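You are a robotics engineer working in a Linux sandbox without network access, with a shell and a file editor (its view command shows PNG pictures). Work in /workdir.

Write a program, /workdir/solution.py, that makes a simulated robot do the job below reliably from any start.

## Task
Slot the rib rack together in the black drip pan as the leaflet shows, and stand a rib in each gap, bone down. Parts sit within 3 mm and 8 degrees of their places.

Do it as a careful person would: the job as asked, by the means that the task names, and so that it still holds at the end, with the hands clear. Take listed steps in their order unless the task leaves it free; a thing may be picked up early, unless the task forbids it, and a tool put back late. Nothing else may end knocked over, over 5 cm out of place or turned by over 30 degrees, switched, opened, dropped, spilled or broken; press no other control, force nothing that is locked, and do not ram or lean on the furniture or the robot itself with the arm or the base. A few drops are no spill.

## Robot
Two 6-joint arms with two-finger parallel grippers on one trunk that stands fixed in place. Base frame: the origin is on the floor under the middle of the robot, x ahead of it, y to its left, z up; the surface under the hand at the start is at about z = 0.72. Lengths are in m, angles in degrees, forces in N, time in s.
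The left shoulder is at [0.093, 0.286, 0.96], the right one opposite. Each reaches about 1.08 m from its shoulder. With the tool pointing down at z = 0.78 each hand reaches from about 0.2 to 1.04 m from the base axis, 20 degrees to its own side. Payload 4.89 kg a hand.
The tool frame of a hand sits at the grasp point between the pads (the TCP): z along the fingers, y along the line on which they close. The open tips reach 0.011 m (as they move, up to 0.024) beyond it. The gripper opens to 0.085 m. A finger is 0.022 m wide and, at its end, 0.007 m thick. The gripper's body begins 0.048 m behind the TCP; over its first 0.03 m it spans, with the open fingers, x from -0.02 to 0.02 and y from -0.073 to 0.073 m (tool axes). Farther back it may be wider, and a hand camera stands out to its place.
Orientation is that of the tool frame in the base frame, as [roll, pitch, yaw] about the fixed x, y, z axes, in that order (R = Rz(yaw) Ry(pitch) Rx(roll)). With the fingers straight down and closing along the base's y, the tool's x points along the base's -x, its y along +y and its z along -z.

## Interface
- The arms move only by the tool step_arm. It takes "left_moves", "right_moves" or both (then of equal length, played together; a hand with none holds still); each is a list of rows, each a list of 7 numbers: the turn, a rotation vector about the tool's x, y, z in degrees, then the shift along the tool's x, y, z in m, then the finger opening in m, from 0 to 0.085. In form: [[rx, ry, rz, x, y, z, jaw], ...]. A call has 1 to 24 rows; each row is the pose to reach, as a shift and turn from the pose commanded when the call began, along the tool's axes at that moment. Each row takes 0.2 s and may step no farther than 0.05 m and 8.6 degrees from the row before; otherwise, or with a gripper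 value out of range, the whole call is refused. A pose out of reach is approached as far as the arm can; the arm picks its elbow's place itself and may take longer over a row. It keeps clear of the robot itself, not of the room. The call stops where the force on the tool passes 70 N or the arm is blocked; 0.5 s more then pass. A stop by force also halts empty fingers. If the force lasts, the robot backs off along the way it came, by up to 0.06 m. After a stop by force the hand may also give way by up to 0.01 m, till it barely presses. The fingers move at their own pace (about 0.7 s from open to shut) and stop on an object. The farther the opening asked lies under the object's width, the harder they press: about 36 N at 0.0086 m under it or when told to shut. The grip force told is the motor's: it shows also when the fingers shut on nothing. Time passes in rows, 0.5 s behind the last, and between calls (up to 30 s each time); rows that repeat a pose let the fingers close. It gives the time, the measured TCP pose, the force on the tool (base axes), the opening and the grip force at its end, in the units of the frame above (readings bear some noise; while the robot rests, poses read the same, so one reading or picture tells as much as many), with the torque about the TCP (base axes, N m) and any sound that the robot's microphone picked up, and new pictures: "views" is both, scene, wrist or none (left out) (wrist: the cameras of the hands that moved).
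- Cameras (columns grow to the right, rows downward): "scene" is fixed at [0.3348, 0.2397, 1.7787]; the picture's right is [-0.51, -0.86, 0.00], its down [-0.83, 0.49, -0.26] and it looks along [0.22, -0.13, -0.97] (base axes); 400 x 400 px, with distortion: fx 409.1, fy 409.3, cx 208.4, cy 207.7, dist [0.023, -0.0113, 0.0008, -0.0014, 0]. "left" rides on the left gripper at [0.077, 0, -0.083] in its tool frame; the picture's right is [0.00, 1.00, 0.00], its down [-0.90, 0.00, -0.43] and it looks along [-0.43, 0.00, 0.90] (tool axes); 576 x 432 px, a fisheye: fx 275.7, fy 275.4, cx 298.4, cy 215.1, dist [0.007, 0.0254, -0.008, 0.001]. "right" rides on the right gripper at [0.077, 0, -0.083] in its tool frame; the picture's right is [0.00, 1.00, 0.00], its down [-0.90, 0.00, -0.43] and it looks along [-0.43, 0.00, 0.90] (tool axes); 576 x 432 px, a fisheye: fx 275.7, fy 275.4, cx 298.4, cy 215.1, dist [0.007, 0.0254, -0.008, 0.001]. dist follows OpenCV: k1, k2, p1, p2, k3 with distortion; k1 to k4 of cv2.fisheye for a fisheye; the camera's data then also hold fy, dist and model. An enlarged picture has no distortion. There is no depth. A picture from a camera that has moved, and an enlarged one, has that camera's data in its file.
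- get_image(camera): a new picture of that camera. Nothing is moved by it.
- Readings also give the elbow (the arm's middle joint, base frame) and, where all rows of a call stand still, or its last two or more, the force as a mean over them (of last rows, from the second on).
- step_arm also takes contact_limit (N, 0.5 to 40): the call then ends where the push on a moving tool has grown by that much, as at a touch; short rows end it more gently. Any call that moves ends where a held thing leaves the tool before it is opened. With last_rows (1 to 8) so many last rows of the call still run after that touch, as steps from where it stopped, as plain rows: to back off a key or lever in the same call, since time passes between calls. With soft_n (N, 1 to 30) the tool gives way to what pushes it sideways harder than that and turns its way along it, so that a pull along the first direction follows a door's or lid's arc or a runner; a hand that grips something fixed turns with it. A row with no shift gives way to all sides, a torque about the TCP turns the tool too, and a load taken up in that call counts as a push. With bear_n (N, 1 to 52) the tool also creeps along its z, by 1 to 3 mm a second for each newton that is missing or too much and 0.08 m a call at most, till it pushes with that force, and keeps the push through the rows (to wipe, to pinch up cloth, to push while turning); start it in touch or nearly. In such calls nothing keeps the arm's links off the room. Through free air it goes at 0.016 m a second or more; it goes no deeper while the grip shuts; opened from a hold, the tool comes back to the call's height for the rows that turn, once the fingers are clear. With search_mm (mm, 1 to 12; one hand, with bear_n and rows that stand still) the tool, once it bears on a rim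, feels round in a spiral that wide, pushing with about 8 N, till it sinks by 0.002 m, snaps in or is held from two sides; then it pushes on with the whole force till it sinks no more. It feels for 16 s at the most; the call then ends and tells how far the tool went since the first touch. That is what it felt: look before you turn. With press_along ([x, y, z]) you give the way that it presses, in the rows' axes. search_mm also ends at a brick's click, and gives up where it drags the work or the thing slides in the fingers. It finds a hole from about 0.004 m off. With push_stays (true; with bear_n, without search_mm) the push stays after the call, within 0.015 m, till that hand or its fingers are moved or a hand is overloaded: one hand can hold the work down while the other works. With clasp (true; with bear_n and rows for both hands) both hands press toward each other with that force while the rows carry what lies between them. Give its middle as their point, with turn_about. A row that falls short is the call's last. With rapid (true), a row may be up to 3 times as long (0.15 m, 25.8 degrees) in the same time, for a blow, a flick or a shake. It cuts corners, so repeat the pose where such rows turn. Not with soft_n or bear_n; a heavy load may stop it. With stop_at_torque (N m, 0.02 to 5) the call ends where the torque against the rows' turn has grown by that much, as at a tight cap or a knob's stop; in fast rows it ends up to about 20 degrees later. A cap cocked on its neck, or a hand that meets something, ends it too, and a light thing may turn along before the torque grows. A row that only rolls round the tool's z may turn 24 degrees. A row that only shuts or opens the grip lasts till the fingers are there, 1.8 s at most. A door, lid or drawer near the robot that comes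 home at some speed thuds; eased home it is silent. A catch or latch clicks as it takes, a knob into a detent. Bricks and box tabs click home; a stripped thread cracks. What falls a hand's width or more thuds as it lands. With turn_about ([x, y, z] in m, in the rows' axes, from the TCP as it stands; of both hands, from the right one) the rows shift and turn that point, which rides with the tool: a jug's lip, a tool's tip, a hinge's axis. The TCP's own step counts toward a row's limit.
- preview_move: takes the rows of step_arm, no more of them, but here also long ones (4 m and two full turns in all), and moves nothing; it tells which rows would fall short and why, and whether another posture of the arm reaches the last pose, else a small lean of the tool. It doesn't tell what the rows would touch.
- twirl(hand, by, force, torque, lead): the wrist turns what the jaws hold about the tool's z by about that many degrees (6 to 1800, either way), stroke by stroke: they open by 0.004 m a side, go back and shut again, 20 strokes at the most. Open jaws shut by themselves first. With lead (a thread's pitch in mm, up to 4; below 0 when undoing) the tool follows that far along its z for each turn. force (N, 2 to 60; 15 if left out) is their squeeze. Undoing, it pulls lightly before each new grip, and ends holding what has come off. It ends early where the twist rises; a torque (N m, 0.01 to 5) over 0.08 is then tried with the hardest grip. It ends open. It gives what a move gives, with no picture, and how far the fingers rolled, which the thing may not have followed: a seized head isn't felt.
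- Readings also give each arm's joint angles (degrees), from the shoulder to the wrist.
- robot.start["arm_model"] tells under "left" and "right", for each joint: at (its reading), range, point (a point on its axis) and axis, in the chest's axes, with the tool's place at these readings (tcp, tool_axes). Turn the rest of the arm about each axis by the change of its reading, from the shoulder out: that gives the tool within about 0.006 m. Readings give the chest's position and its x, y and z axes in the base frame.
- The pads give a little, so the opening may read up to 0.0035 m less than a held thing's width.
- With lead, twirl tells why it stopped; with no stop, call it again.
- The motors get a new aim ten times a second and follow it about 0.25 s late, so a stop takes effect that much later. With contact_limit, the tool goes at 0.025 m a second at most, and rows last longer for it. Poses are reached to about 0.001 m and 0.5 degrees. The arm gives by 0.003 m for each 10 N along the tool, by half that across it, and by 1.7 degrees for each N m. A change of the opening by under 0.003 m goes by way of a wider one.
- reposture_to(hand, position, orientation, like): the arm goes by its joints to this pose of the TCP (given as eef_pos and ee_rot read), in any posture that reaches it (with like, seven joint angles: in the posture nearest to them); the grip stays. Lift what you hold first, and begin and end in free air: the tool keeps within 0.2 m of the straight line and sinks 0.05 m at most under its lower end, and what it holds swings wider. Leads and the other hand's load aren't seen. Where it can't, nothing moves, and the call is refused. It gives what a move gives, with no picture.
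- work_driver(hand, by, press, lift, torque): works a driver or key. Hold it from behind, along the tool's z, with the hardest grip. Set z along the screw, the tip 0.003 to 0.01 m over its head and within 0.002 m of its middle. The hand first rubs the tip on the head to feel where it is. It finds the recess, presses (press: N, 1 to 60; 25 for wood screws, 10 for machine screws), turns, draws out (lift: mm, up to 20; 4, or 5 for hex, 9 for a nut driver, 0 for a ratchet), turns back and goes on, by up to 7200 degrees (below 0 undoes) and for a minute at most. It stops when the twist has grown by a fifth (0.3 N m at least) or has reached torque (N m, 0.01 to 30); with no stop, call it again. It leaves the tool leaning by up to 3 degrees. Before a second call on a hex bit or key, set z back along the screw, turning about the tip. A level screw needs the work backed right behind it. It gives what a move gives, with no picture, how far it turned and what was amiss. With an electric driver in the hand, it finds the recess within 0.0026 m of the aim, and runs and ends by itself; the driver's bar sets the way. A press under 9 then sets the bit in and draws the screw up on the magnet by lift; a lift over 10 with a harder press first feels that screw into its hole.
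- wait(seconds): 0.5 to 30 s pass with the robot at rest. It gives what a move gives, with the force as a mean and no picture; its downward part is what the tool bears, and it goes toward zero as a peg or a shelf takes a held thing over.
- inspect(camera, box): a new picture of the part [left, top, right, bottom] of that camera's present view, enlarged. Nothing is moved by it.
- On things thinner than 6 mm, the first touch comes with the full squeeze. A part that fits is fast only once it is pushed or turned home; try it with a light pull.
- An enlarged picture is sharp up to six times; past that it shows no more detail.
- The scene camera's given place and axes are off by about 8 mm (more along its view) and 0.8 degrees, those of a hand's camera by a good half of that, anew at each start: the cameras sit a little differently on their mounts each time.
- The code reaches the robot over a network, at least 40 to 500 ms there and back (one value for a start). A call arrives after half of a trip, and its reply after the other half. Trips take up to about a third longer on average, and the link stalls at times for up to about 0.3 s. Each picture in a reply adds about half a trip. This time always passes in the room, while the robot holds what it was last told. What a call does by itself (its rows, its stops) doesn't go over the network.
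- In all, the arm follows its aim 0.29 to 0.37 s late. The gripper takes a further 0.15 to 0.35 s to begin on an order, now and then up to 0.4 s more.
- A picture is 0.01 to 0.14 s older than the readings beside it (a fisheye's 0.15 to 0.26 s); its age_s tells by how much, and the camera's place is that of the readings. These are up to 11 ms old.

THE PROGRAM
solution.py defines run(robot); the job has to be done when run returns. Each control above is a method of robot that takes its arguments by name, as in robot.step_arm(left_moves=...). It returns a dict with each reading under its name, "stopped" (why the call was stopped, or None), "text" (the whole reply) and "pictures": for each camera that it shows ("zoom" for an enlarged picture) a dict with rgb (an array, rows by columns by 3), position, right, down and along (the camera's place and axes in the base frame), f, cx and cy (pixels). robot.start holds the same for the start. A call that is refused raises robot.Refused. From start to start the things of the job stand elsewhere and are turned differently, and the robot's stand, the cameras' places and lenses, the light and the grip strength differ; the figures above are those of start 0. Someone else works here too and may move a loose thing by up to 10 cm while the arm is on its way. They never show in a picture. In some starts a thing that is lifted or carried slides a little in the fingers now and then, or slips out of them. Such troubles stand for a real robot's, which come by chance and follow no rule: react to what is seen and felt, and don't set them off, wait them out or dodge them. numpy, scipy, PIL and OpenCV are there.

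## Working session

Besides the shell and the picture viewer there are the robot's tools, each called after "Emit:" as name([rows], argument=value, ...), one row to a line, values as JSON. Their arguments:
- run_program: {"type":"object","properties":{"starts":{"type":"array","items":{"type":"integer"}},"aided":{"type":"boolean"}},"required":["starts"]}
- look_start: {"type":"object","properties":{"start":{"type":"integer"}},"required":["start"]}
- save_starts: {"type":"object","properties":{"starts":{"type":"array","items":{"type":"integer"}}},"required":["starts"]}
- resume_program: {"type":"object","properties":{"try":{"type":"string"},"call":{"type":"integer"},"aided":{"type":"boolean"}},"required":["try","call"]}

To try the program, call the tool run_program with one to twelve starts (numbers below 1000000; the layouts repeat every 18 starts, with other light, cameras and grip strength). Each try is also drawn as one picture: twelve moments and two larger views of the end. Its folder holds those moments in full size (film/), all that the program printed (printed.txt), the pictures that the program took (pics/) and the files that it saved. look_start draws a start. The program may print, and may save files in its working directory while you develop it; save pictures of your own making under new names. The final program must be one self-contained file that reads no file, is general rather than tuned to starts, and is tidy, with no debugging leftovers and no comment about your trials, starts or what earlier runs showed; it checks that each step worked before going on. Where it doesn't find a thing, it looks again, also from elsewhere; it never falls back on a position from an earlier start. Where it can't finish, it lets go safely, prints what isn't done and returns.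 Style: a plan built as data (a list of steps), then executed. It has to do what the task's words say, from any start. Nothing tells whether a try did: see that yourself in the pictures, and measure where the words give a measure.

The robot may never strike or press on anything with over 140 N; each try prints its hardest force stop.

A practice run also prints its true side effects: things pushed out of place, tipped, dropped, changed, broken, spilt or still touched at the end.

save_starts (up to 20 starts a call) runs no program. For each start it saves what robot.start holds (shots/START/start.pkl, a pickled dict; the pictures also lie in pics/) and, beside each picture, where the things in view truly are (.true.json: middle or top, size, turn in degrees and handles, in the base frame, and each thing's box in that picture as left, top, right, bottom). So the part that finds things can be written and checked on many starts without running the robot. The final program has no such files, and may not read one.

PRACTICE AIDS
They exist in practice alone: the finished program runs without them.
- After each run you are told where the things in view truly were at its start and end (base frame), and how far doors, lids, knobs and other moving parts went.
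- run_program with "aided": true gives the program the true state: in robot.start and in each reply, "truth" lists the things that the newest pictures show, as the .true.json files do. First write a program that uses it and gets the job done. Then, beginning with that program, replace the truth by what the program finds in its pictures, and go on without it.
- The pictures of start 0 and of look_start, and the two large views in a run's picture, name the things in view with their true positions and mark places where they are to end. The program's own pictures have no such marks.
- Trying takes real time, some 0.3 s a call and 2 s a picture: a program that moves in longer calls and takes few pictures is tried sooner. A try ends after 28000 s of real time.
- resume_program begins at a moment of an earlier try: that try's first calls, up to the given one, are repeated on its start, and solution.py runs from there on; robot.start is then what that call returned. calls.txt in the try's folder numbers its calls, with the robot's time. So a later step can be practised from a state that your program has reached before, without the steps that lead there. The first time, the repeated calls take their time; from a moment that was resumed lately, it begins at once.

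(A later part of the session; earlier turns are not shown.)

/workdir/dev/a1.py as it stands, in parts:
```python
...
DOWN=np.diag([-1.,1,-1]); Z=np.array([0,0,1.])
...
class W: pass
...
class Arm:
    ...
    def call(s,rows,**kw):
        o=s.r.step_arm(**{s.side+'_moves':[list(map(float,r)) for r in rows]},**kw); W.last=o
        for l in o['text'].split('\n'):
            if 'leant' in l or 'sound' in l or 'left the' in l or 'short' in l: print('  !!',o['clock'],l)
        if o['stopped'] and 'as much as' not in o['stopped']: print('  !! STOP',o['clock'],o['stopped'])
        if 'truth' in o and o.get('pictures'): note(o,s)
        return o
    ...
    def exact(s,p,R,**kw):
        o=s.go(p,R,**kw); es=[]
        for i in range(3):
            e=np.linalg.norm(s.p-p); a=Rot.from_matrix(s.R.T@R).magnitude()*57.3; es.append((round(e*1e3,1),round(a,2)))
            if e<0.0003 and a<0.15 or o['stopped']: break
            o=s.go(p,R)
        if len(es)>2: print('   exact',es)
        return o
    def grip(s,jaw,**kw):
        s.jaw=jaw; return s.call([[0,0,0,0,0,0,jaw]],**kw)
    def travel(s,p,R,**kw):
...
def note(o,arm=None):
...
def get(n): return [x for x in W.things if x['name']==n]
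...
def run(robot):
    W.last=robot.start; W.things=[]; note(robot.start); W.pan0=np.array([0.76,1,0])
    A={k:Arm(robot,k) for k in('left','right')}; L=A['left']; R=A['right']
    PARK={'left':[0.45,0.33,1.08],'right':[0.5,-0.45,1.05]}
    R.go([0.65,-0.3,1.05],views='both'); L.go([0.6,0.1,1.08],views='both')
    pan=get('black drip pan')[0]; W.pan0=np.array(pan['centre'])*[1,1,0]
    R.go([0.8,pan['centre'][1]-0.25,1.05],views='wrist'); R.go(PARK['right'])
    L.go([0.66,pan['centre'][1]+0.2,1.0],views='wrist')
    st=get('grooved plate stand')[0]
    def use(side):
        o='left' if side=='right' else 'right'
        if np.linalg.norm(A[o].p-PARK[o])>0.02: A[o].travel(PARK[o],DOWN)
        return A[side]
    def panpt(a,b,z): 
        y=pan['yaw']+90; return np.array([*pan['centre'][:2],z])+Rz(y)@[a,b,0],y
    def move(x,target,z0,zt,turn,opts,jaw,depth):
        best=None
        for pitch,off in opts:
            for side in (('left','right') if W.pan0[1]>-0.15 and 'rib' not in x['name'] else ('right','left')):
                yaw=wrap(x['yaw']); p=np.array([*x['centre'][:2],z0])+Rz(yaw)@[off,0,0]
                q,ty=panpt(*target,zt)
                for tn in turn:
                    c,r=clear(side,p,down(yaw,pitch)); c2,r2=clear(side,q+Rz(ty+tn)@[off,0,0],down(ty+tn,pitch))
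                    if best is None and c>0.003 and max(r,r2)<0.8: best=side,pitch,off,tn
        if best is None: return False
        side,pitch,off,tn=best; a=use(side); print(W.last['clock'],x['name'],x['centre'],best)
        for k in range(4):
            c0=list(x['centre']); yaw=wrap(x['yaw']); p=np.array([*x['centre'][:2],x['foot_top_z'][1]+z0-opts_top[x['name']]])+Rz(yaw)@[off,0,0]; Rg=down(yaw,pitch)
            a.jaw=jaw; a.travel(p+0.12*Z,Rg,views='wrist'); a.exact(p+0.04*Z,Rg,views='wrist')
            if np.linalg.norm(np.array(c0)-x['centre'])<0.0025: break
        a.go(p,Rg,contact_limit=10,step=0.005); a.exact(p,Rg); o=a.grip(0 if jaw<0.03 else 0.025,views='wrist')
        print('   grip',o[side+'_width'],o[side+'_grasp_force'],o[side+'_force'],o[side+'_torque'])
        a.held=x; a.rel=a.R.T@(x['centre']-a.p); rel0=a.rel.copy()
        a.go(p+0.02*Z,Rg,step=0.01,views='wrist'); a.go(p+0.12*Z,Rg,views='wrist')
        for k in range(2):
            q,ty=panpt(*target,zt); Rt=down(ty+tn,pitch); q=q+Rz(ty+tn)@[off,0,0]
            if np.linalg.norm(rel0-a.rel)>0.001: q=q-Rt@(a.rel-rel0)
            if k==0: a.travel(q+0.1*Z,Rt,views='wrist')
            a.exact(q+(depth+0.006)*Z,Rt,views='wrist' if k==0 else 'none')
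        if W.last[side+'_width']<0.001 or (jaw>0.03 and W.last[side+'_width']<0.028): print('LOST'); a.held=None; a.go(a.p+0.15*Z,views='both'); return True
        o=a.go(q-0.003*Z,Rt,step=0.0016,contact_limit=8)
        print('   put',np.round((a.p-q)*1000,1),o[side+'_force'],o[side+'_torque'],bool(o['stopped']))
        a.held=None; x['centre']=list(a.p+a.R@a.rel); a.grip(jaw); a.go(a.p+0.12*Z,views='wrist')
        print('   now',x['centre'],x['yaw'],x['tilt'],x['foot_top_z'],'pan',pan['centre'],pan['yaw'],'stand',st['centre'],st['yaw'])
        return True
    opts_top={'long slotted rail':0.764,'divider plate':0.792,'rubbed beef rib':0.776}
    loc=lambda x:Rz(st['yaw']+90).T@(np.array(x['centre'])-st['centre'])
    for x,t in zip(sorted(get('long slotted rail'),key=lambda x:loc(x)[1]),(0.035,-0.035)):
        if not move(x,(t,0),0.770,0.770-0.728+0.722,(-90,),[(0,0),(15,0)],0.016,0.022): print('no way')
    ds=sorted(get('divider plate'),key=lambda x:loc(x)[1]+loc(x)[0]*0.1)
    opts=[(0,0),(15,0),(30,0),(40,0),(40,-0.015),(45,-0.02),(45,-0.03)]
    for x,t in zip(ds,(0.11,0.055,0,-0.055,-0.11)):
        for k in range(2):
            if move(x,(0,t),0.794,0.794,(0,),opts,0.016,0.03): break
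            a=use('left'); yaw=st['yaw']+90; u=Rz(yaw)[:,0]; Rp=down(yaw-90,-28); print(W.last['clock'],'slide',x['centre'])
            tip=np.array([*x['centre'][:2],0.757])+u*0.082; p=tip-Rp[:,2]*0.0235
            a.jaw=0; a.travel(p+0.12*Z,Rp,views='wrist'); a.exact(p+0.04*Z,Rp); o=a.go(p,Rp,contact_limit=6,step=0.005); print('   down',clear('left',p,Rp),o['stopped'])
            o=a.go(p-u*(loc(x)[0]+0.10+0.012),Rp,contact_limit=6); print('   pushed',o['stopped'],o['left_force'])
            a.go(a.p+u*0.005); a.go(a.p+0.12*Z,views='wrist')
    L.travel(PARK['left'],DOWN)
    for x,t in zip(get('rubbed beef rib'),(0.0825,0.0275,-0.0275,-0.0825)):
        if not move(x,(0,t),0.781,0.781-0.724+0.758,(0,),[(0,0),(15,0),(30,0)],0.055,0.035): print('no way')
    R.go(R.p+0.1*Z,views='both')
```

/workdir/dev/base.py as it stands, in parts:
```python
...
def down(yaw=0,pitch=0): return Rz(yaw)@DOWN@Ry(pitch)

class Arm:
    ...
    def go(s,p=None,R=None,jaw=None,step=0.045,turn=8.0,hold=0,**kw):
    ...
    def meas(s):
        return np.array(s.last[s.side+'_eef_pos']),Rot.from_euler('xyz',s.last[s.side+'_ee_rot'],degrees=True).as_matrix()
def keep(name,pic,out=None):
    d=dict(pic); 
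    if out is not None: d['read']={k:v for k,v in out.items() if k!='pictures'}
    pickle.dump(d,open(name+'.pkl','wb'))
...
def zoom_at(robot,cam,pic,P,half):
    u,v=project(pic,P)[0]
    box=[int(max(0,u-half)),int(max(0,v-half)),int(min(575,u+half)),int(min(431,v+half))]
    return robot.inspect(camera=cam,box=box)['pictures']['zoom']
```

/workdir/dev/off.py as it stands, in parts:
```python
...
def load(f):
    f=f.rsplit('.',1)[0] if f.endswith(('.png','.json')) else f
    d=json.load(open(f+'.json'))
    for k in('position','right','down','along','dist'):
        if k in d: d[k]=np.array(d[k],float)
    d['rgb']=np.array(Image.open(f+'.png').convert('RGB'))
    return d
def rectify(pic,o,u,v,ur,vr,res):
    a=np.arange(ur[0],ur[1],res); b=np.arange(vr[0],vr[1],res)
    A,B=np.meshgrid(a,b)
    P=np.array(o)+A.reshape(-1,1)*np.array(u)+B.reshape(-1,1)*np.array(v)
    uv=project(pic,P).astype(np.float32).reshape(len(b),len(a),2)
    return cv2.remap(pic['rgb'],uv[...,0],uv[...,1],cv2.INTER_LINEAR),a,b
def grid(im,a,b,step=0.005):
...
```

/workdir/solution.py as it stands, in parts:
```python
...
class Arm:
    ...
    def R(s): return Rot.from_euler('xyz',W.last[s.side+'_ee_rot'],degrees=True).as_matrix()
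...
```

Emit:
run_program(starts=[0], aided=true)

```text
start 0: the program ran to its end; ended at 457 s after 303 calls; force stops 0; side effects: none; picture: runs/008_start0/film.png
truly, at the start (base frame, m): long slotted rail middle [0.68, 0.251, 0.746], turned 2.0 degrees; long slotted rail middle [0.678, 0.286, 0.746], turned 2.0 degrees; divider plate middle [0.601, 0.318, 0.76], turned 2.0 degrees; divider plate middle [0.753, 0.324, 0.76], turned 2.0 degrees; divider plate middle [0.6, 0.353, 0.76], turned 2.0 degrees; divider plate middle [0.752, 0.359, 0.76], turned 2.0 degrees; divider plate middle [0.598, 0.388, 0.76], turned 2.0 degrees; rubbed beef rib middle [0.6, -0.238, 0.75], turned -92.0 degrees; rubbed beef rib middle [0.67, -0.243, 0.75], turned -97.0 degrees; rubbed beef rib middle [0.74, -0.248, 0.75], turned -93.0 degrees; rubbed beef rib middle [0.809, -0.253, 0.75], turned -96.0 degrees; grooved plate stand middle [0.677, 0.321, 0.73], turned -88.0 degrees; white rib tray middle [0.705, -0.245, 0.727], turned -94.0 degrees; black drip pan middle [0.71, 0.043, 0.732], turned -90.0 degrees; glaze cup middle [0.63, -0.396, 0.735], turned -90.0 degrees; slaw cup middle [0.75, -0.396, 0.735], turned -90.0 degrees
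truly, at the end (base frame, m): long slotted rail middle [0.745, 0.043, 0.742], turned -90.0 degrees; long slotted rail middle [0.675, 0.043, 0.742], turned -90.0 degrees; divider plate middle [0.71, 0.153, 0.762], turned 0.0 degrees; divider plate middle [0.71, 0.098, 0.762], turned 0.0 degrees; divider plate middle [0.71, 0.043, 0.762], turned 0.0 degrees; divider plate middle [0.71, -0.012, 0.762], turned 0.0 degrees; divider plate middle [0.71, -0.067, 0.762], turned 0.0 degrees; rubbed beef rib middle [0.711, 0.127, 0.786], turned -180.0 degrees; rubbed beef rib middle [0.71, 0.072, 0.786], turned 180.0 degrees; rubbed beef rib middle [0.711, 0.019, 0.786], turned -180.0 degrees; rubbed beef rib middle [0.71, -0.039, 0.786], turned 180.0 degrees; black drip pan middle [0.71, 0.043, 0.732], turned -90.0 degrees; white rib tray middle [0.705, -0.245, 0.727], turned -94.0 degrees; rib rack leaflet middle [1.013, 0.118, 0.853], turned -108.0 degrees; grooved plate stand middle [0.677, 0.321, 0.73], turned -88.0 degrees
truly, parts that move: brown takeaway box lid flap turns from 90 (shut) to 0 (open) degrees: 0 at the start, 0 to 0 on the way, 0 at the end; brown takeaway box left lid wing turns from 90 (shut) to 0 (open) degrees: 0 at the start, 0 to 0 on the way, 0 at the end; brown takeaway box lid turns from 90 (shut) to 0 (open) degrees: 0 at the start, 0 to 0 on the way, 0 at the end
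 0.2  0.4 37.3] [ 0.   0.2 30.9] 0 180.0 w 0.038
   exact [(np.float64(1.0), 0.37), (np.float64(0.4), 0.14), (np.float64(0.7), 0.14)]
   exact [(np.float64(1.3), 0.37), (np.float64(0.7), 0.17), (np.float64(0.5), 0.17)]
   put [ 0.6 -0.1  1.9] [-1.2, 0.0, -2.2] [-0.02, 0.0, -0.02] True
   now [0.711, 0.125, 0.786] -180.0 0 [0.76, 0.812] pan [0.71, 0.043, 0.732] -90.0 stand [0.677, 0.321, 0.73] -88.0
340.4 rubbed beef rib [0.67, -0.243, 0.75] ('right', 0, 0, 0)
   exact [(np.float64(0.7), 0.36), (np.float64(0.5), 0.1), (np.float64(1.0), 0.1)]
   grip 0.0379 35.1 [0.6, -0.9, 0.3] [0.0, 0.03, 0.02]
  SLID 355.8 rubbed beef rib [ 0.1 -0.3 34.6] [ 0.2 -0.5 31.3] 1 -97.0 w 0.0379
   exact [(np.float64(1.3), 0.24), (np.float64(1.0), 0.33), (np.float64(0.9), 0.49)]
   exact [(np.float64(0.8), 0.33), (np.float64(1.0), 0.33), (np.float64(0.2), 0.24)]
   put [-0.1 -0.2  2.3] [-0.4, 0.8, -1.8] [0.02, 0.01, -0.01] True
   now [0.71, 0.07, 0.786] -180.0 0 [0.76, 0.812] pan [0.71, 0.043, 0.732] -90.0 stand [0.677, 0.321, 0.73] -88.0
378.4 rubbed beef rib [0.74, -0.248, 0.75] ('right', 0, 0, 0)
   exact [(np.float64(1.8), 0.51), (np.float64(0.3), 0.46), (np.float64(0.3), 0.22)]
   exact [(np.float64(1.2), 0.3), (np.float64(0.7), 0.36), (np.float64(0.8), 0.22)]
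   grip 0.0381 36.0 [1.3, 0.2, 0.6] [-0.03, 0.02, 0.02]
  SLID 399.4 rubbed beef rib [-0.1 -0.4 37.4] [-0.4  0.3 31.1] 0 -180.0 w 0.0381
   exact [(np.float64(1.0), 0.14), (np.float64(0.6), 0.14), (np.float64(0.9), 0.36)]
   exact [(np.float64(0.7), 0.14), (np.float64(0.8), 0.14), (np.float64(1.2), 0.36)]
   put [-0.5  0.3  2.3] [-0.6, -0.3, -1.4] [0.04, -0.01, 0.0] True
   now [0.711, 0.016, 0.786] -180.0 0 [0.76, 0.812] pan [0.71, 0.043, 0.732] -90.0 stand [0.677, 0.321, 0.73] -88.0
416.6 rubbed beef rib [0.809, -0.253, 0.75] ('right', 0, 0, 0)
   exact [(np.float64(0.4), 0.51), (np.float64(0.7), 0.33), (np.float64(0.5), 0.37)]
   exact [(np.float64(0.9), 0.57), (np.float64(0.8), 0.41), (np.float64(1.0), 0.3)]
   grip 0.038 35.5 [1.6, -1.0, 0.4] [0.0, 0.01, -0.01]
   exact [(np.float64(1.7), 0.24), (np.float64(0.9), 0.24), (np.float64(0.7), 0.37)]
   exact [(np.float64(0.5), 0.24), (np.float64(0.8), 0.37), (np.float64(0.7), 0.5)]
   put [ 0.  -0.1  2.2] [0.1, -0.3, -2.6] [-0.02, -0.01, 0.02] True
  MOVED 455.2 rubbed beef rib [0.711, 0.016, 0.786] -180.0 -> [0.711, 0.019, 0.786] -180.0 0 [0.76, 0.812]
   now [0.71, -0.039, 0.786] 180.0 0 [0.76, 0.812] pan [0.71, 0.043, 0.732] -90.0 stand [0.677, 0.321, 0.73] -88.0
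```

```bash
cd /workdir; sed 's/np.float64//g' runs/008_start0/printed.txt | cut -c1-170 | head -90
```

```text
10.7 long slotted rail [0.68, 0.251, 0.746] ('left', 0, 0, -90)
   exact [((0.6), 0.22), ((1.2), 0.22), ((0.3), 0.54)]
   exact [((0.8), 0.37), ((0.4), 0.3), ((0.5), 0.37)]
   grip 0.0029 32.0 [-0.7, 0.5, 0.5] [0.03, -0.22, 0.03]
   exact [((1.2), 0.17), ((0.7), 0.17), ((0.5), 0.17)]
   exact [((0.7), 0.42), ((0.5), 0.44), ((0.4), 0.14)]
   put [-0.2  0.8  2.2] [0.0, 0.2, -2.5] [-0.01, 0.05, 0.02] True
   now [0.745, 0.043, 0.742] -90.0 0 [0.724, 0.76] pan [0.71, 0.043, 0.732] -90.0 stand [0.677, 0.321, 0.73] -88.0
45.0 long slotted rail [0.678, 0.286, 0.746] ('left', 0, 0, -90)
   exact [((1.2), 0.46), ((0.8), 0.32), ((0.9), 0.42)]
   exact [((0.3), 0.25), ((0.1), 0.52), ((1.4), 0.25)]
   grip 0.0029 31.8 [0.0, -1.5, -0.1] [-0.04, 0.02, 0.15]
   exact [((1.2), 0.14), ((0.9), 0.22), ((0.8), 0.22)]
   exact [((0.9), 0.22), ((0.9), 0.32), ((0.4), 0.22)]
   put [-0.1  1.2  9.1] [-0.1, 1.0, -2.8] [0.01, -0.01, -0.04] True
  MOVED 80.5 long slotted rail [(0.6748203618060546), (0.043246888783963974), (0.7497039482654032)] -90.0 -> [0.675, 0.044, 0.742] -90.0 0 [0.724, 0.76]
   now [0.675, 0.044, 0.742] -90.0 0 [0.724, 0.76] pan [0.71, 0.043, 0.732] -90.0 stand [0.677, 0.321, 0.73] -88.0
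80.5 divider plate [0.601, 0.318, 0.76] ('left', 15, 0, 0)
   exact [((1.5), 0.26), ((0.7), 0.19), ((0.6), 0.19)]
   exact [((0.6), 0.1), ((0.7), 0.1), ((0.8), 0.1)]
   grip 0.0029 31.4 [0.5, -0.7, 0.7] [-0.08, -0.04, 0.03]
   exact [((1.0), 0.26), ((0.6), 0.39), ((0.9), 0.32)]
   exact [((0.2), 0.28), ((0.6), 0.26), ((1.0), 0.43)]
   put [0.3 0.  2.3] [-0.4, 0.0, 0.2] [0.03, -0.07, 0.01] True
   now [0.71, 0.153, 0.762] 0.0 0 [0.73, 0.794] pan [0.71, 0.043, 0.732] -90.0 stand [0.677, 0.321, 0.73] -88.0
120.5 divider plate [0.753, 0.324, 0.76] ('right', 45, -0.03, 0)
   exact [((0.9), 0.26), ((0.3), 0.45), ((0.4), 0.3)]
   exact [((0.6), 0.26), ((0.6), 0.42), ((0.7), 0.52)]
   grip 0.0029 31.2 [-1.0, 0.7, 0.0] [-0.02, -0.04, 0.02]
   exact [((1.3), 0.0), ((0.4), 0.0), ((0.4), 0.0)]
   exact [((0.6), 0.0), ((1.0), 0.0), ((1.0), 0.0)]
   put [0.5 0.2 2.2] [0.1, -0.5, 0.6] [0.0, -0.04, 0.01] True
   now [0.71, 0.098, 0.762] 0.0 0 [0.73, 0.794] pan [0.71, 0.043, 0.732] -90.0 stand [0.677, 0.321, 0.73] -88.0
162.4 divider plate [0.6, 0.353, 0.76] ('left', 15, 0, 0)
   exact [((1.0), 0.14), ((0.9), 0.14), ((0.8), 0.41)]
   exact [((0.8), 0.32), ((0.9), 0.32), ((0.4), 0.41)]
   grip 0.003 31.4 [0.6, 0.7, 0.7] [0.01, 0.01, -0.04]
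   exact [((1.3), 0.45), ((0.5), 0.5), ((1.2), 0.25)]
   exact [((0.6), 0.45), ((0.8), 0.38), ((0.9), 0.44)]
   put [-0.1  0.5  2.1] [0.1, 1.1, 0.2] [0.01, 0.02, -0.01] True
   now [0.709, 0.043, 0.762] 0.0 0 [0.73, 0.794] pan [0.71, 0.043, 0.732] -90.0 stand [0.677, 0.321, 0.73] -88.0
199.6 slide [0.752, 0.359, 0.76]
   exact [((1.2), 0.1), ((0.9), 0.0), ((0.7), 0.1)]
   down ((0.05978644039577834), (0.6892510733794277)) None
   pushed None [0.6, 0.5, 0.0]
  MOVED 219.8 divider plate [0.752, 0.359, 0.76] 2.0 -> [0.574, 0.352, 0.76] 2.0 0 [0.728, 0.792]
219.8 divider plate [0.574, 0.352, 0.76] ('left', 15, 0, 0)
   exact [((0.7), 0.64), ((0.6), 0.27), ((0.8), 0.31)]
   exact [((0.8), 0.27), ((0.7), 0.27), ((0.5), 0.31)]
   grip 0.0029 30.9 [-0.1, 0.9, -0.3] [0.06, 0.05, 0.03]
   exact [((0.9), 0.39), ((0.9), 0.42), ((0.9), 0.43)]
   exact [((1.0), 0.42), ((0.8), 0.39), ((0.7), 0.32)]
   put [-0.1 -0.3  1.5] [-0.3, 0.0, -0.3] [0.01, 0.06, -0.02] True
   now [0.71, -0.012, 0.762] 0.0 0 [0.73, 0.794] pan [0.71, 0.043, 0.732] -90.0 stand [0.677, 0.321, 0.73] -88.0
260.7 divider plate [0.598, 0.388, 0.76] ('left', 15, 0, 0)
   exact [((2.2), 0.32), ((1.4), 0.32), ((0.7), 0.23)]
   exact [((1.0), 0.2), ((0.5), 0.2), ((0.7), 0.59)]
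   grip 0.0026 31.2 [-0.6, 0.7, -0.4] [0.0, 0.0, 0.01]
  SLID 282.4 divider plate [ 9.3  0.1 38.2] [ 9.1  0.3 32.9] 2 0.0 w 0.0026
   exact [((1.1), 0.32), ((0.3), 0.23), ((0.8), 0.28)]
   exact [((0.6), 0.49), ((0.5), 0.23), ((0.7), 0.53)]
   put [ 0.6 -0.1  2.5] [0.4, -0.4, 0.0] [-0.05, 0.06, -0.03] True
   now [0.71, -0.067, 0.762] 0.0 0 [0.73, 0.794] pan [0.71, 0.043, 0.732] -90.0 stand [0.677, 0.321, 0.73] -88.0
301.9 rubbed beef rib [0.6, -0.238, 0.75] ('right', 0, 0, 0)
   exact [((0.9), 0.44), ((0.7), 0.3), ((0.1), 0.3)]
   exact [((0.2), 0.25), ((0.2), 0.25), ((0.9), 0.44)]
   grip 0.038 35.8 [0.0, -0.9, 0.5] [-0.04, 0.0, 0.0]
  SLID 322.8 rubbed beef rib [ 0.2  0.4 37.3] [ 0.   0.2 30.9] 0 180.0 w 0.038
   exact [((1.0), 0.37), ((0.4), 0.14), ((0.7), 0.14)]
   exact [((1.3), 0.37), ((0.7), 0.17), ((0.5), 0.17)]
   put [ 0.6 -0.1  1.9] [-1.2, 0.0, -2.2] [-0.02, 0.0, -0.02] True
   now [0.711, 0.125, 0.786] -180.0 0 [0.76, 0.812] pan [0.71, 0.043, 0.732] -90.0 stand [0.677, 0.321, 0.73] -88.0
340.4 rubbed beef rib [0.67, -0.243, 0.75] ('right', 0, 0, 0)
   exact [((0.7), 0.36), ((0.5), 0.1), ((1.0), 0.1)]
   grip 0.0379 35.1 [0.6, -0.9, 0.3] [0.0, 0.03, 0.02]
  SLID 355.8 rubbed beef rib [ 0.1 -0.3 34.6] [ 0.2 -0.5 31.3] 1 -97.0 w 0.0379
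   exact [((1.3), 0.24), ((1.0), 0.33), ((0.9), 0.49)]
   exact [((0.8), 0.33), ((1.0), 0.33), ((0.2), 0.24)]
   put [-0.1 -0.2  2.3] [-0.4, 0.8, -1.8] [0.02, 0.01, -0.01] True
   now [0.71, 0.07, 0.786] -180.0 0 [0.76, 0.812] pan [0.71, 0.043, 0.732] -90.0 stand [0.677, 0.321, 0.73] -88.0
378.4 rubbed beef rib [0.74, -0.248, 0.75] ('right', 0, 0, 0)
   exact [((1.8), 0.51), ((0.3), 0.46), ((0.3), 0.22)]
   exact [((1.2), 0.3), ((0.7), 0.36), ((0.8), 0.22)]
   grip 0.0381 36.0 [1.3, 0.2, 0.6] [-0.03, 0.02, 0.02]
  SLID 399.4 rubbed beef rib [-0.1 -0.4 37.4] [-0.4  0.3 31.1] 0 -180.0 w 0.0381
   exact [((1.0), 0.14), ((0.6), 0.14), ((0.9), 0.36)]
   exact [((0.7), 0.14), ((0.8), 0.14), ((1.2), 0.36)]
   put [-0.5  0.3  2.3] [-0.6, -0.3, -1.4] [0.04, -0.01, 0.0] True
   now [0.711, 0.016, 0.786] -180.0 0 [0.76, 0.812] pan [0.71, 0.043, 0.732] -90.0 stand [0.677, 0.321, 0.73] -88.0
416.6 rubbed beef rib [0.809, -0.253, 0.75] ('right', 0, 0, 0)
```

View /workdir/runs/008_start0/film.png

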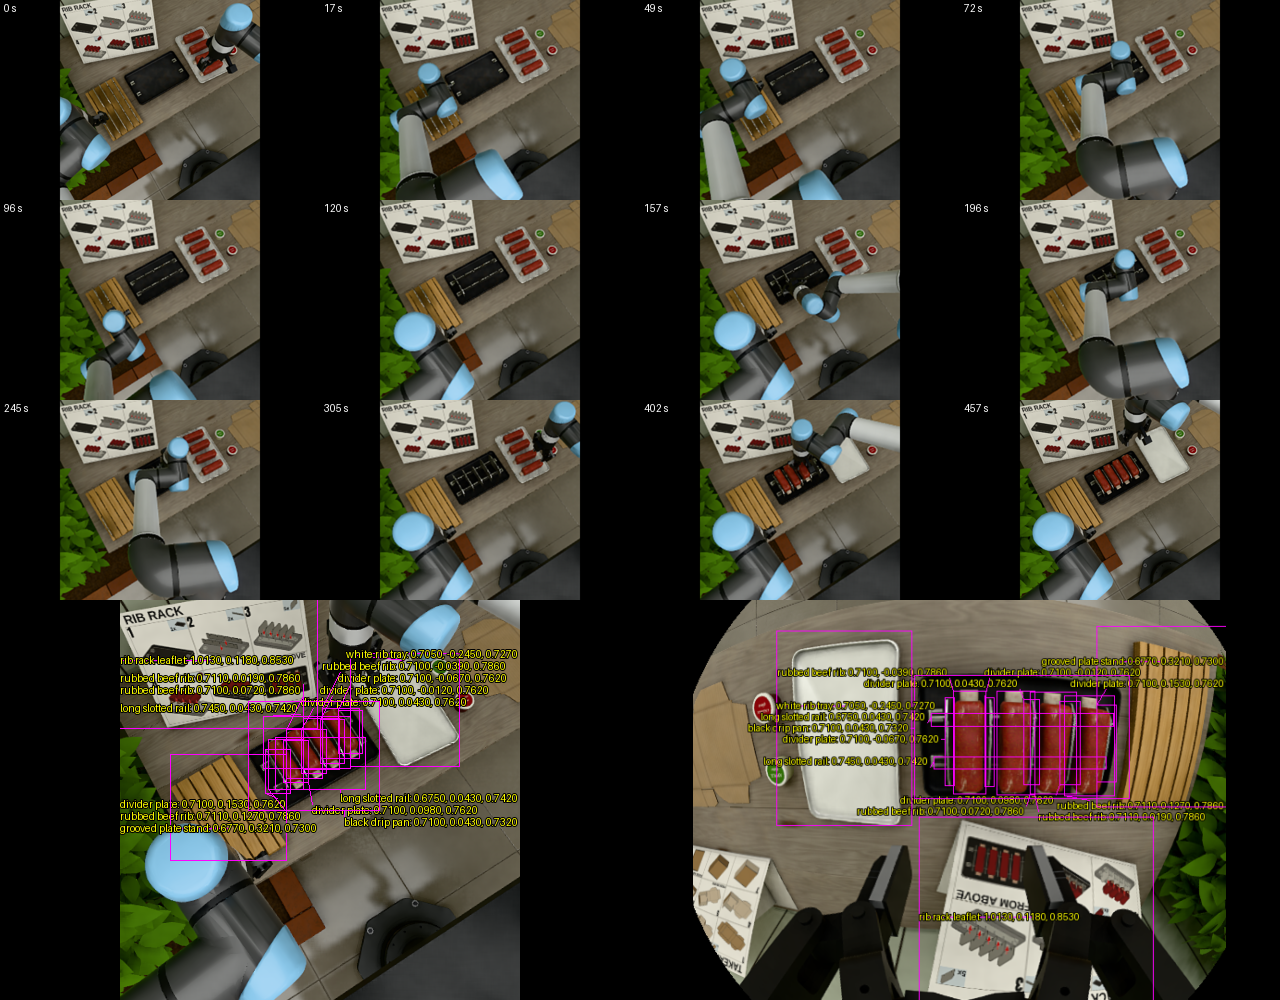

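```bash
cd /workdir; cat > dev/e5.py <<'E'
def run(robot):
    L=Arm(robot,'left'); R=Arm(robot,'right')
    def err(tag):
        p,Rm=L.meas(); print(tag,L.last['clock'],np.round((p-L.p)*1000,1),np.round(Rot.from_matrix(Rm@L.R.T).as_rotvec(degrees=True),2))
    R.go([0.68,-0.14,0.93],down(90,-60))
    L.go([0.7,0.1,0.9]); err('go')
    for i in range(3): L.last=robot.wait(seconds=0.5); err('wait')
    for i in range(3): L.go(); err('null')
    for d in ([0,0,-0.02],[0,0,0.02],[0,0,-0.02],[0,0,0.02],[0.02,0,0],[-0.02,0,0],[0,0.02,0],[0,-0.02,0]):
        L.go(L.p+d); err(str(d)); L.last=robot.wait(seconds=1); err('   wait')
    for i in range(6): L.go(L.p+[0.0003,0,0]); err('small x')
    for i in range(6): L.go(L.p+[0,-0.0003,0]); err('small y')
    for i in range(6): L.go(L.p+[0,0,-0.002]); err('small z')
    for i in range(3): L.go(L.p+[0,0,0.02],hold=4); err('hold')
    L.go([0.68,0.02,0.9],down(90,0),jaw=0.0)
    t=time.time(); pic=robot.get_image(camera='right')['pictures']['right']; print('img',time.time()-t)
    for j in (0.0,0.016,0.042):
        L.go(jaw=j); t=time.time(); z=zoom_at(robot,'right',pic,[0.68,0.02,0.93],80); print('zoom',time.time()-t); keep('j%d'%(j*1000),z,L.last)
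    L.go([0.68,0.02,0.9],down(0,0),jaw=0.0); keep('side',zoom_at(robot,'right',pic,[0.65,0.02,0.95],110),L.last)
    L.go([0.68,0.251,0.9],down(2,0),jaw=0.016,views='wrist'); L.go([0.68,0.251,0.77]); L.go(jaw=0); o=L.go([0.68,0.251,0.85]); print([t for t in o['truth'] if 'rail' in t['name']])
    t=time.time(); o=L.go([0.68,0.251,0.86]); print('move',time.time()-t)
    print(o['text'])
E
cat dev/base.py dev/e5.py > solution.py
```

```text
(no output)
```

Emit:
run_program(starts=[0], aided=true)

```text
start 0: the program ran to its end; ended at 72 s after 60 calls; force stops 0; side effects: rr rail0 is still touched; picture: runs/009_start0/film.png
truly, at the start (base frame, m): long slotted rail middle [0.68, 0.251, 0.746], turned 2.0 degrees; long slotted rail middle [0.678, 0.286, 0.746], turned 2.0 degrees; divider plate middle [0.601, 0.318, 0.76], turned 2.0 degrees; divider plate middle [0.753, 0.324, 0.76], turned 2.0 degrees; divider plate middle [0.6, 0.353, 0.76], turned 2.0 degrees; divider plate middle [0.752, 0.359, 0.76], turned 2.0 degrees; divider plate middle [0.598, 0.388, 0.76], turned 2.0 degrees; rubbed beef rib middle [0.6, -0.238, 0.75], turned -92.0 degrees; rubbed beef rib middle [0.67, -0.243, 0.75], turned -97.0 degrees; rubbed beef rib middle [0.74, -0.248, 0.75], turned -93.0 degrees; rubbed beef rib middle [0.809, -0.253, 0.75], turned -96.0 degrees; grooved plate stand middle [0.677, 0.321, 0.73], turned -88.0 degrees; white rib tray middle [0.705, -0.245, 0.727], turned -94.0 degrees; black drip pan middle [0.71, 0.043, 0.732], turned -90.0 degrees; glaze cup middle [0.63, -0.396, 0.735], turned -90.0 degrees; slaw cup middle [0.75, -0.396, 0.735], turned -90.0 degrees
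truly, at the end (base frame, m): long slotted rail middle [0.68, 0.251, 0.836], turned 2.0 degrees; long slotted rail middle [0.678, 0.286, 0.746], turned 2.0 degrees; divider plate middle [0.601, 0.318, 0.76], turned 2.0 degrees; divider plate middle [0.753, 0.324, 0.76], turned 2.0 degrees; divider plate middle [0.6, 0.353, 0.76], turned 2.0 degrees; divider plate middle [0.752, 0.359, 0.76], turned 2.0 degrees; divider plate middle [0.598, 0.388, 0.76], turned 2.0 degrees; rubbed beef rib middle [0.6, -0.238, 0.75], turned -92.0 degrees; rubbed beef rib middle [0.67, -0.243, 0.75], turned -97.0 degrees; rubbed beef rib middle [0.74, -0.248, 0.75], turned -93.0 degrees; rubbed beef rib middle [0.809, -0.253, 0.75], turned -96.0 degrees; grooved plate stand middle [0.677, 0.321, 0.73], turned -88.0 degrees; white rib tray middle [0.705, -0.245, 0.727], turned -94.0 degrees; black drip pan middle [0.71, 0.043, 0.732], turned -90.0 degrees; glaze cup middle [0.63, -0.396, 0.735], turned -90.0 degrees; slaw cup middle [0.75, -0.396, 0.735], turned -90.0 degrees
   wait 21.0 [ 0.6 -0.3  0.4] [0. 0. 0.]
[0, 0, 0.02] 21.9 [ 0.5 -0.2  0.6] [0. 0. 0.]
   wait 23.5 [ 0.5 -0.2  0.4] [0. 0. 0.]
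[0.02, 0, 0] 24.4 [ 0.2 -0.5  0.5] [0.  0.1 0. ]
   wait 25.9 [ 0.1 -0.5  0.8] [0. 0. 0.]
[-0.02, 0, 0] 26.8 [ 0.  -0.3  1. ] [-0.  -0.1 -0. ]
   wait 28.4 [ 0.  -0.3  0.7] [0. 0. 0.]
[0, 0.02, 0] 29.3 [-0.2 -0.   0.7] [-0.1  0.   0. ]
   wait 30.9 [-0.3 -0.2  0.7] [0. 0. 0.]
[0, -0.02, 0] 31.8 [ 0.2 -0.2  0.8] [ 0.1 -0.   0. ]
   wait 33.3 [ 0.1 -0.2  0.9] [0. 0. 0.]
small x 34.2 [-0.2 -0.2  0.8] [0. 0. 0.]
small x 35.1 [-0.5 -0.2  0.8] [0. 0. 0.]
small x 36.0 [-0.2 -0.9  0.7] [0. 0. 0.]
small x 37.0 [-0.4 -0.8  0.8] [0. 0. 0.]
small x 37.9 [ 0.   0.4 -0.5] [0. 0. 0.]
small x 38.8 [-0.3  0.3 -0.4] [0. 0. 0.]
small y 39.7 [ 0.4  0.1 -0.3] [0. 0. 0.]
small y 40.6 [ 0.4  0.4 -0.2] [0. 0. 0.]
small y 41.5 [ 0.  -0.5 -0.6] [0. 0. 0.]
small y 42.4 [ 0.1 -0.1 -0.6] [0. 0. 0.]
small y 43.3 [ 0.1  0.2 -0.6] [0. 0. 0.]
small y 44.2 [-0.7 -0.5 -0.3] [0. 0. 0.]
small z 45.1 [ 0.4 -0.8  0. ] [0. 0. 0.]
small z 46.0 [ 0.3 -0.8 -0.3] [0. 0. 0.]
small z 46.9 [ 0.4 -0.7  0. ] [0. 0. 0.]
small z 47.8 [ 0.4 -0.3  0.1] [0. 0. 0.]
small z 48.7 [0.4 0.2 0.1] [0. 0. 0.]
small z 49.6 [ 0.9 -0.2  0. ] [0. 0. 0.]
hold 51.3 [ 0.6 -0.2  1. ] [0. 0. 0.]
hold 53.0 [ 0.9 -0.2  0.4] [0. 0. 0.]
hold 54.8 [ 0.8 -0.1  1.1] [0. 0. 0.]
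img 1.6418907642364502
zoom 1.1175689697265625
zoom 1.0230152606964111
zoom 1.0265166759490967
[{'name': 'long slotted rail', 'centre': [0.679, 0.251, 0.825], 'size': [0.27, 0.003, 0.036], 'yaw': 2.0, 'tilt': 0, 'foot_top_z': [0.807, 0.843]}, {'name': 'long slotted rail', 'centre': [0.678, 0.286, 0.746], 'size': [0.27, 0.003, 0.036], 'yaw': 2.0, 'tilt': 0, 'foot_top_z': [0.728, 0.764]}]
move 0.8223025798797607
clock: 71.8
left_eef_pos: [0.6793, 0.2509, 0.8604]
left_ee_rot: [180.0, 0.0, -178.1]
left_force: [-1.6, -0.5, -1.2]
left_torque: [0.0, -0.01, 0.0]
left_width: 0.0027
left_grasp_force: 31.9
left_joint angles: [3.2, 29.4, 0.0, 96.0, 125.4, 90.0, 5.2]
left_elbow: [0.2674, 0.4009, 1.3323]
right_eef_pos: [0.6797, -0.14, 0.9301]
right_ee_rot: [179.9, 60.3, -90.5]
right_force: [0.3, 0.3, -0.6]
right_torque: [-0.02, 0.01, -0.01]
right_width: 0.0852
right_grasp_force: 0.1
right_joint angles: [-6.0, 30.4, 0.0, 101.0, 121.7, 30.2, -101.2]
right_elbow: [0.2767, -0.4364, 1.3249]
left joints allow a turn about the tool's z of: [180.0, -170.0]
chest position: [0.0, -0.0001, 0.96]
chest axes: [[1.0, 0.0, 0.0], [0.0, 1.0, 0.0], [0.0, 0.0, 1.0]]
```

```bash
cd /workdir; head -n 55 runs/009_start0/printed.txt | cut -c1-400; cat > dev/t.py <<'E'
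from off import *
out=[]
for n in ('j0','j16','j42'):
    p=pickle.load(open(f'runs/009_start0/{n}.pkl','rb')); p['rgb']=(255*(p['rgb']/255.)**0.5).astype(np.uint8)
    im,a,b=rectify(p,np.array(p['read']['left_eef_pos'])-[0,0.011,0.0],[1,0,0],[0,0,-1],(-0.05,0.05),(-0.07,0.035),0.00025); out.append(grid(im,a,b,0.01))
p=pickle.load(open(f'runs/009_start0/side.pkl','rb')); p['rgb']=(255*(p['rgb']/255.)**0.5).astype(np.uint8)
im,a,b=rectify(p,np.array(p['read']['left_eef_pos']),[1,0,0],[0,0,-1],(-0.12,0.06),(-0.15,0.039),0.00045); out.append(grid(im,a,b,0.01))
Image.fromarray(np.hstack([o[:420] for o in out])).save('pics/m.png')
E
python3 dev/t.py
```

```text
go 6.7 [0.7 0.4 1. ] [0. 0. 0.]
wait 7.8 [0.7 0.4 1. ] [0. 0. 0.]
wait 9.0 [0.7 0.4 1. ] [0. 0. 0.]
wait 10.0 [0.7 0.4 1. ] [0. 0. 0.]
null 11.8 [ 0.2 -0.4  0.1] [0. 0. 0.]
null 12.7 [ 0.2 -0.3  0.1] [0. 0. 0.]
null 13.6 [ 0.2 -0.3  0.1] [0. 0. 0.]
[0, 0, -0.02] 14.5 [ 0.1 -0.4  0.4] [0. 0. 0.]
   wait 16.1 [ 0.2 -0.5  0.6] [0. 0. 0.]
[0, 0, 0.02] 17.0 [ 0.2 -0.4  0.7] [0. 0. 0.]
   wait 18.6 [ 0.2 -0.4  0.6] [0. 0. 0.]
[0, 0, -0.02] 19.5 [ 0.5 -0.3  0.5] [0. 0. 0.]
   wait 21.0 [ 0.6 -0.3  0.4] [0. 0. 0.]
[0, 0, 0.02] 21.9 [ 0.5 -0.2  0.6] [0. 0. 0.]
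   wait 23.5 [ 0.5 -0.2  0.4] [0. 0. 0.]
[0.02, 0, 0] 24.4 [ 0.2 -0.5  0.5] [0.  0.1 0. ]
   wait 25.9 [ 0.1 -0.5  0.8] [0. 0. 0.]
[-0.02, 0, 0] 26.8 [ 0.  -0.3  1. ] [-0.  -0.1 -0. ]
   wait 28.4 [ 0.  -0.3  0.7] [0. 0. 0.]
[0, 0.02, 0] 29.3 [-0.2 -0.   0.7] [-0.1  0.   0. ]
   wait 30.9 [-0.3 -0.2  0.7] [0. 0. 0.]
[0, -0.02, 0] 31.8 [ 0.2 -0.2  0.8] [ 0.1 -0.   0. ]
   wait 33.3 [ 0.1 -0.2  0.9] [0. 0. 0.]
small x 34.2 [-0.2 -0.2  0.8] [0. 0. 0.]
small x 35.1 [-0.5 -0.2  0.8] [0. 0. 0.]
small x 36.0 [-0.2 -0.9  0.7] [0. 0. 0.]
small x 37.0 [-0.4 -0.8  0.8] [0. 0. 0.]
small x 37.9 [ 0.   0.4 -0.5] [0. 0. 0.]
small x 38.8 [-0.3  0.3 -0.4] [0. 0. 0.]
small y 39.7 [ 0.4  0.1 -0.3] [0. 0. 0.]
small y 40.6 [ 0.4  0.4 -0.2] [0. 0. 0.]
small y 41.5 [ 0.  -0.5 -0.6] [0. 0. 0.]
small y 42.4 [ 0.1 -0.1 -0.6] [0. 0. 0.]
small y 43.3 [ 0.1  0.2 -0.6] [0. 0. 0.]
small y 44.2 [-0.7 -0.5 -0.3] [0. 0. 0.]
small z 45.1 [ 0.4 -0.8  0. ] [0. 0. 0.]
small z 46.0 [ 0.3 -0.8 -0.3] [0. 0. 0.]
small z 46.9 [ 0.4 -0.7  0. ] [0. 0. 0.]
small z 47.8 [ 0.4 -0.3  0.1] [0. 0. 0.]
small z 48.7 [0.4 0.2 0.1] [0. 0. 0.]
small z 49.6 [ 0.9 -0.2  0. ] [0. 0. 0.]
hold 51.3 [ 0.6 -0.2  1. ] [0. 0. 0.]
hold 53.0 [ 0.9 -0.2  0.4] [0. 0. 0.]
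hold 54.8 [ 0.8 -0.1  1.1] [0. 0. 0.]
img 1.6418907642364502
zoom 1.1175689697265625
zoom 1.0230152606964111
zoom 1.0265166759490967
[{'name': 'long slotted rail', 'centre': [0.679, 0.251, 0.825], 'size': [0.27, 0.003, 0.036], 'yaw': 2.0, 'tilt': 0, 'foot_top_z': [0.807, 0.843]}, {'name': 'long slotted rail', 'centre': [0.678, 0.286, 0.746], 'size': [0.27, 0.003, 0.036], 'yaw': 2.0, 'tilt': 0, 'foot_top_z': [0.728, 0.764]}]
move 0.8223025798797607
clock: 71.8
left_eef_pos: [0.6793, 0.2509, 0.8604]
left_ee_rot: [180.0, 0.0, -178.1]
left_force: [-1.6, -0.5, -1.2]
left_torque: [0.0, -0.01, 0.0]
```

View /workdir/pics/m.png

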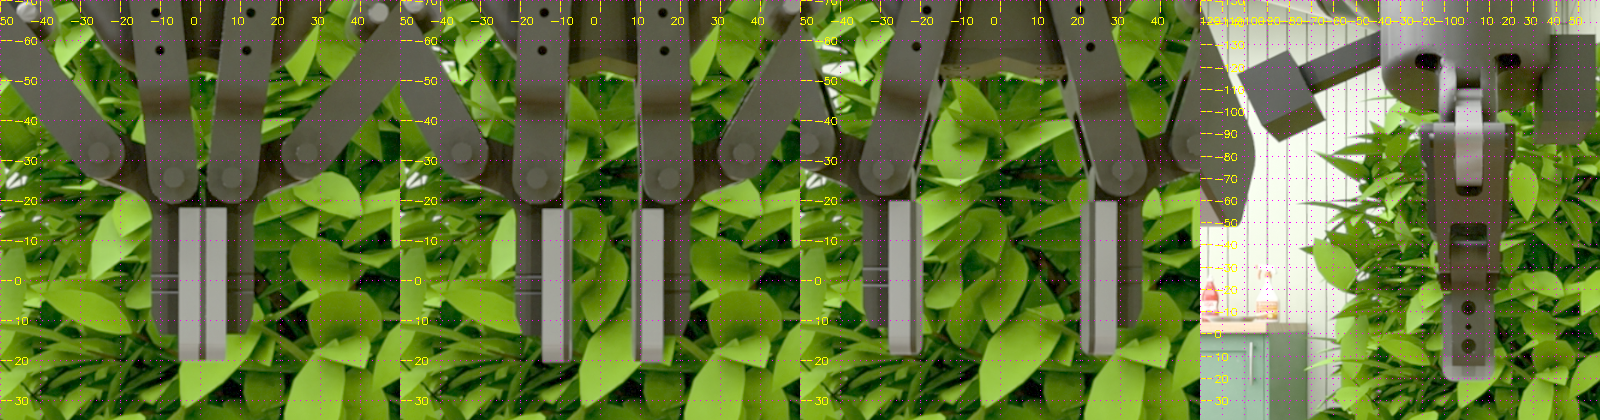

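```bash
cd /workdir; python3 - <<'E'
s=open('dev/a1.py').read()
s=s.replace(",views='wrist' if k==0 else 'none'","")
head,body=s.split("def run(robot):")
head=head.replace("if 'truth' in o and o.get('pictures'): note(o,s)","note(o,s); W.log.append((o['clock'],s.side,o[s.side+'_eef_pos'],o[s.side+'_ee_rot'],o[s.side+'_width'],o[s.side+'_force'],o['stopped'],o['truth']))")
head=head.replace("        o=s.go(p,R,**kw); es=[]\n","        return s.go(p,R,**kw); es=[]\n")
pre,post=body.split("    def use(side):")
post=post.replace(",views='wrist'","")
post=post.replace("a.go(p,Rg,contact_limit=10,step=0.005); a.exact(p,Rg); o","a.go(p,Rg,step=0.02)\n        if np.linalg.norm(np.array(c0)-x['centre'])>0.0025: print('   LATE MOVE')\n        o")
post=post.replace("a.grip(jaw); a.go","a.grip(min(jaw,0.043)); a.go").replace("0.770,0.770-0.728+0.722","0.770,0.766").replace("0.794,0.794","0.794,0.796").replace("0.781-0.724+0.758","0.817")
post=post.replace("x['foot_top_z'][1]+z0-opts_top[x['name']]])","x['foot_top_z'][1]+z0-opts_top[x['name']]])")
post=post.replace("step=0.0016,contact_limit=8","step=0.003,contact_limit=8").replace("q-0.003*Z","q-0.001*Z")
post=post.replace("    L.travel(PARK['left'],DOWN)\n","    L.travel(PARK['left'],DOWN); R.go([0.72,pan['centre'][1]-0.2,1.1],DOWN,jaw=0.085,views='both')\n")
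post=post.replace("a.go(a.p+0.15*Z,views='both'); return True","a.go(a.p+0.15*Z,views='both'); raise Lost()")
pre=pre.replace("W.things=[];","W.things=[]; W.log=[];").replace("    L.go([0.66,pan['centre'][1]+0.2,1.0],views='wrist')\n","    L.go([0.66,pan['centre'][1]+0.2,1.0],views='wrist')\n")
open('dev/a2.py','w').write(head+"class Lost(Exception): pass\ndef run(robot):\n    try: run2(robot)\n    except Lost: pass\n    finally: pickle.dump(W.log,open('log.pkl','wb'))\ndef run2(robot):"+pre+"    def use(side):"+post)
E
cp dev/a2.py solution.py
```

```text
(no output)
```

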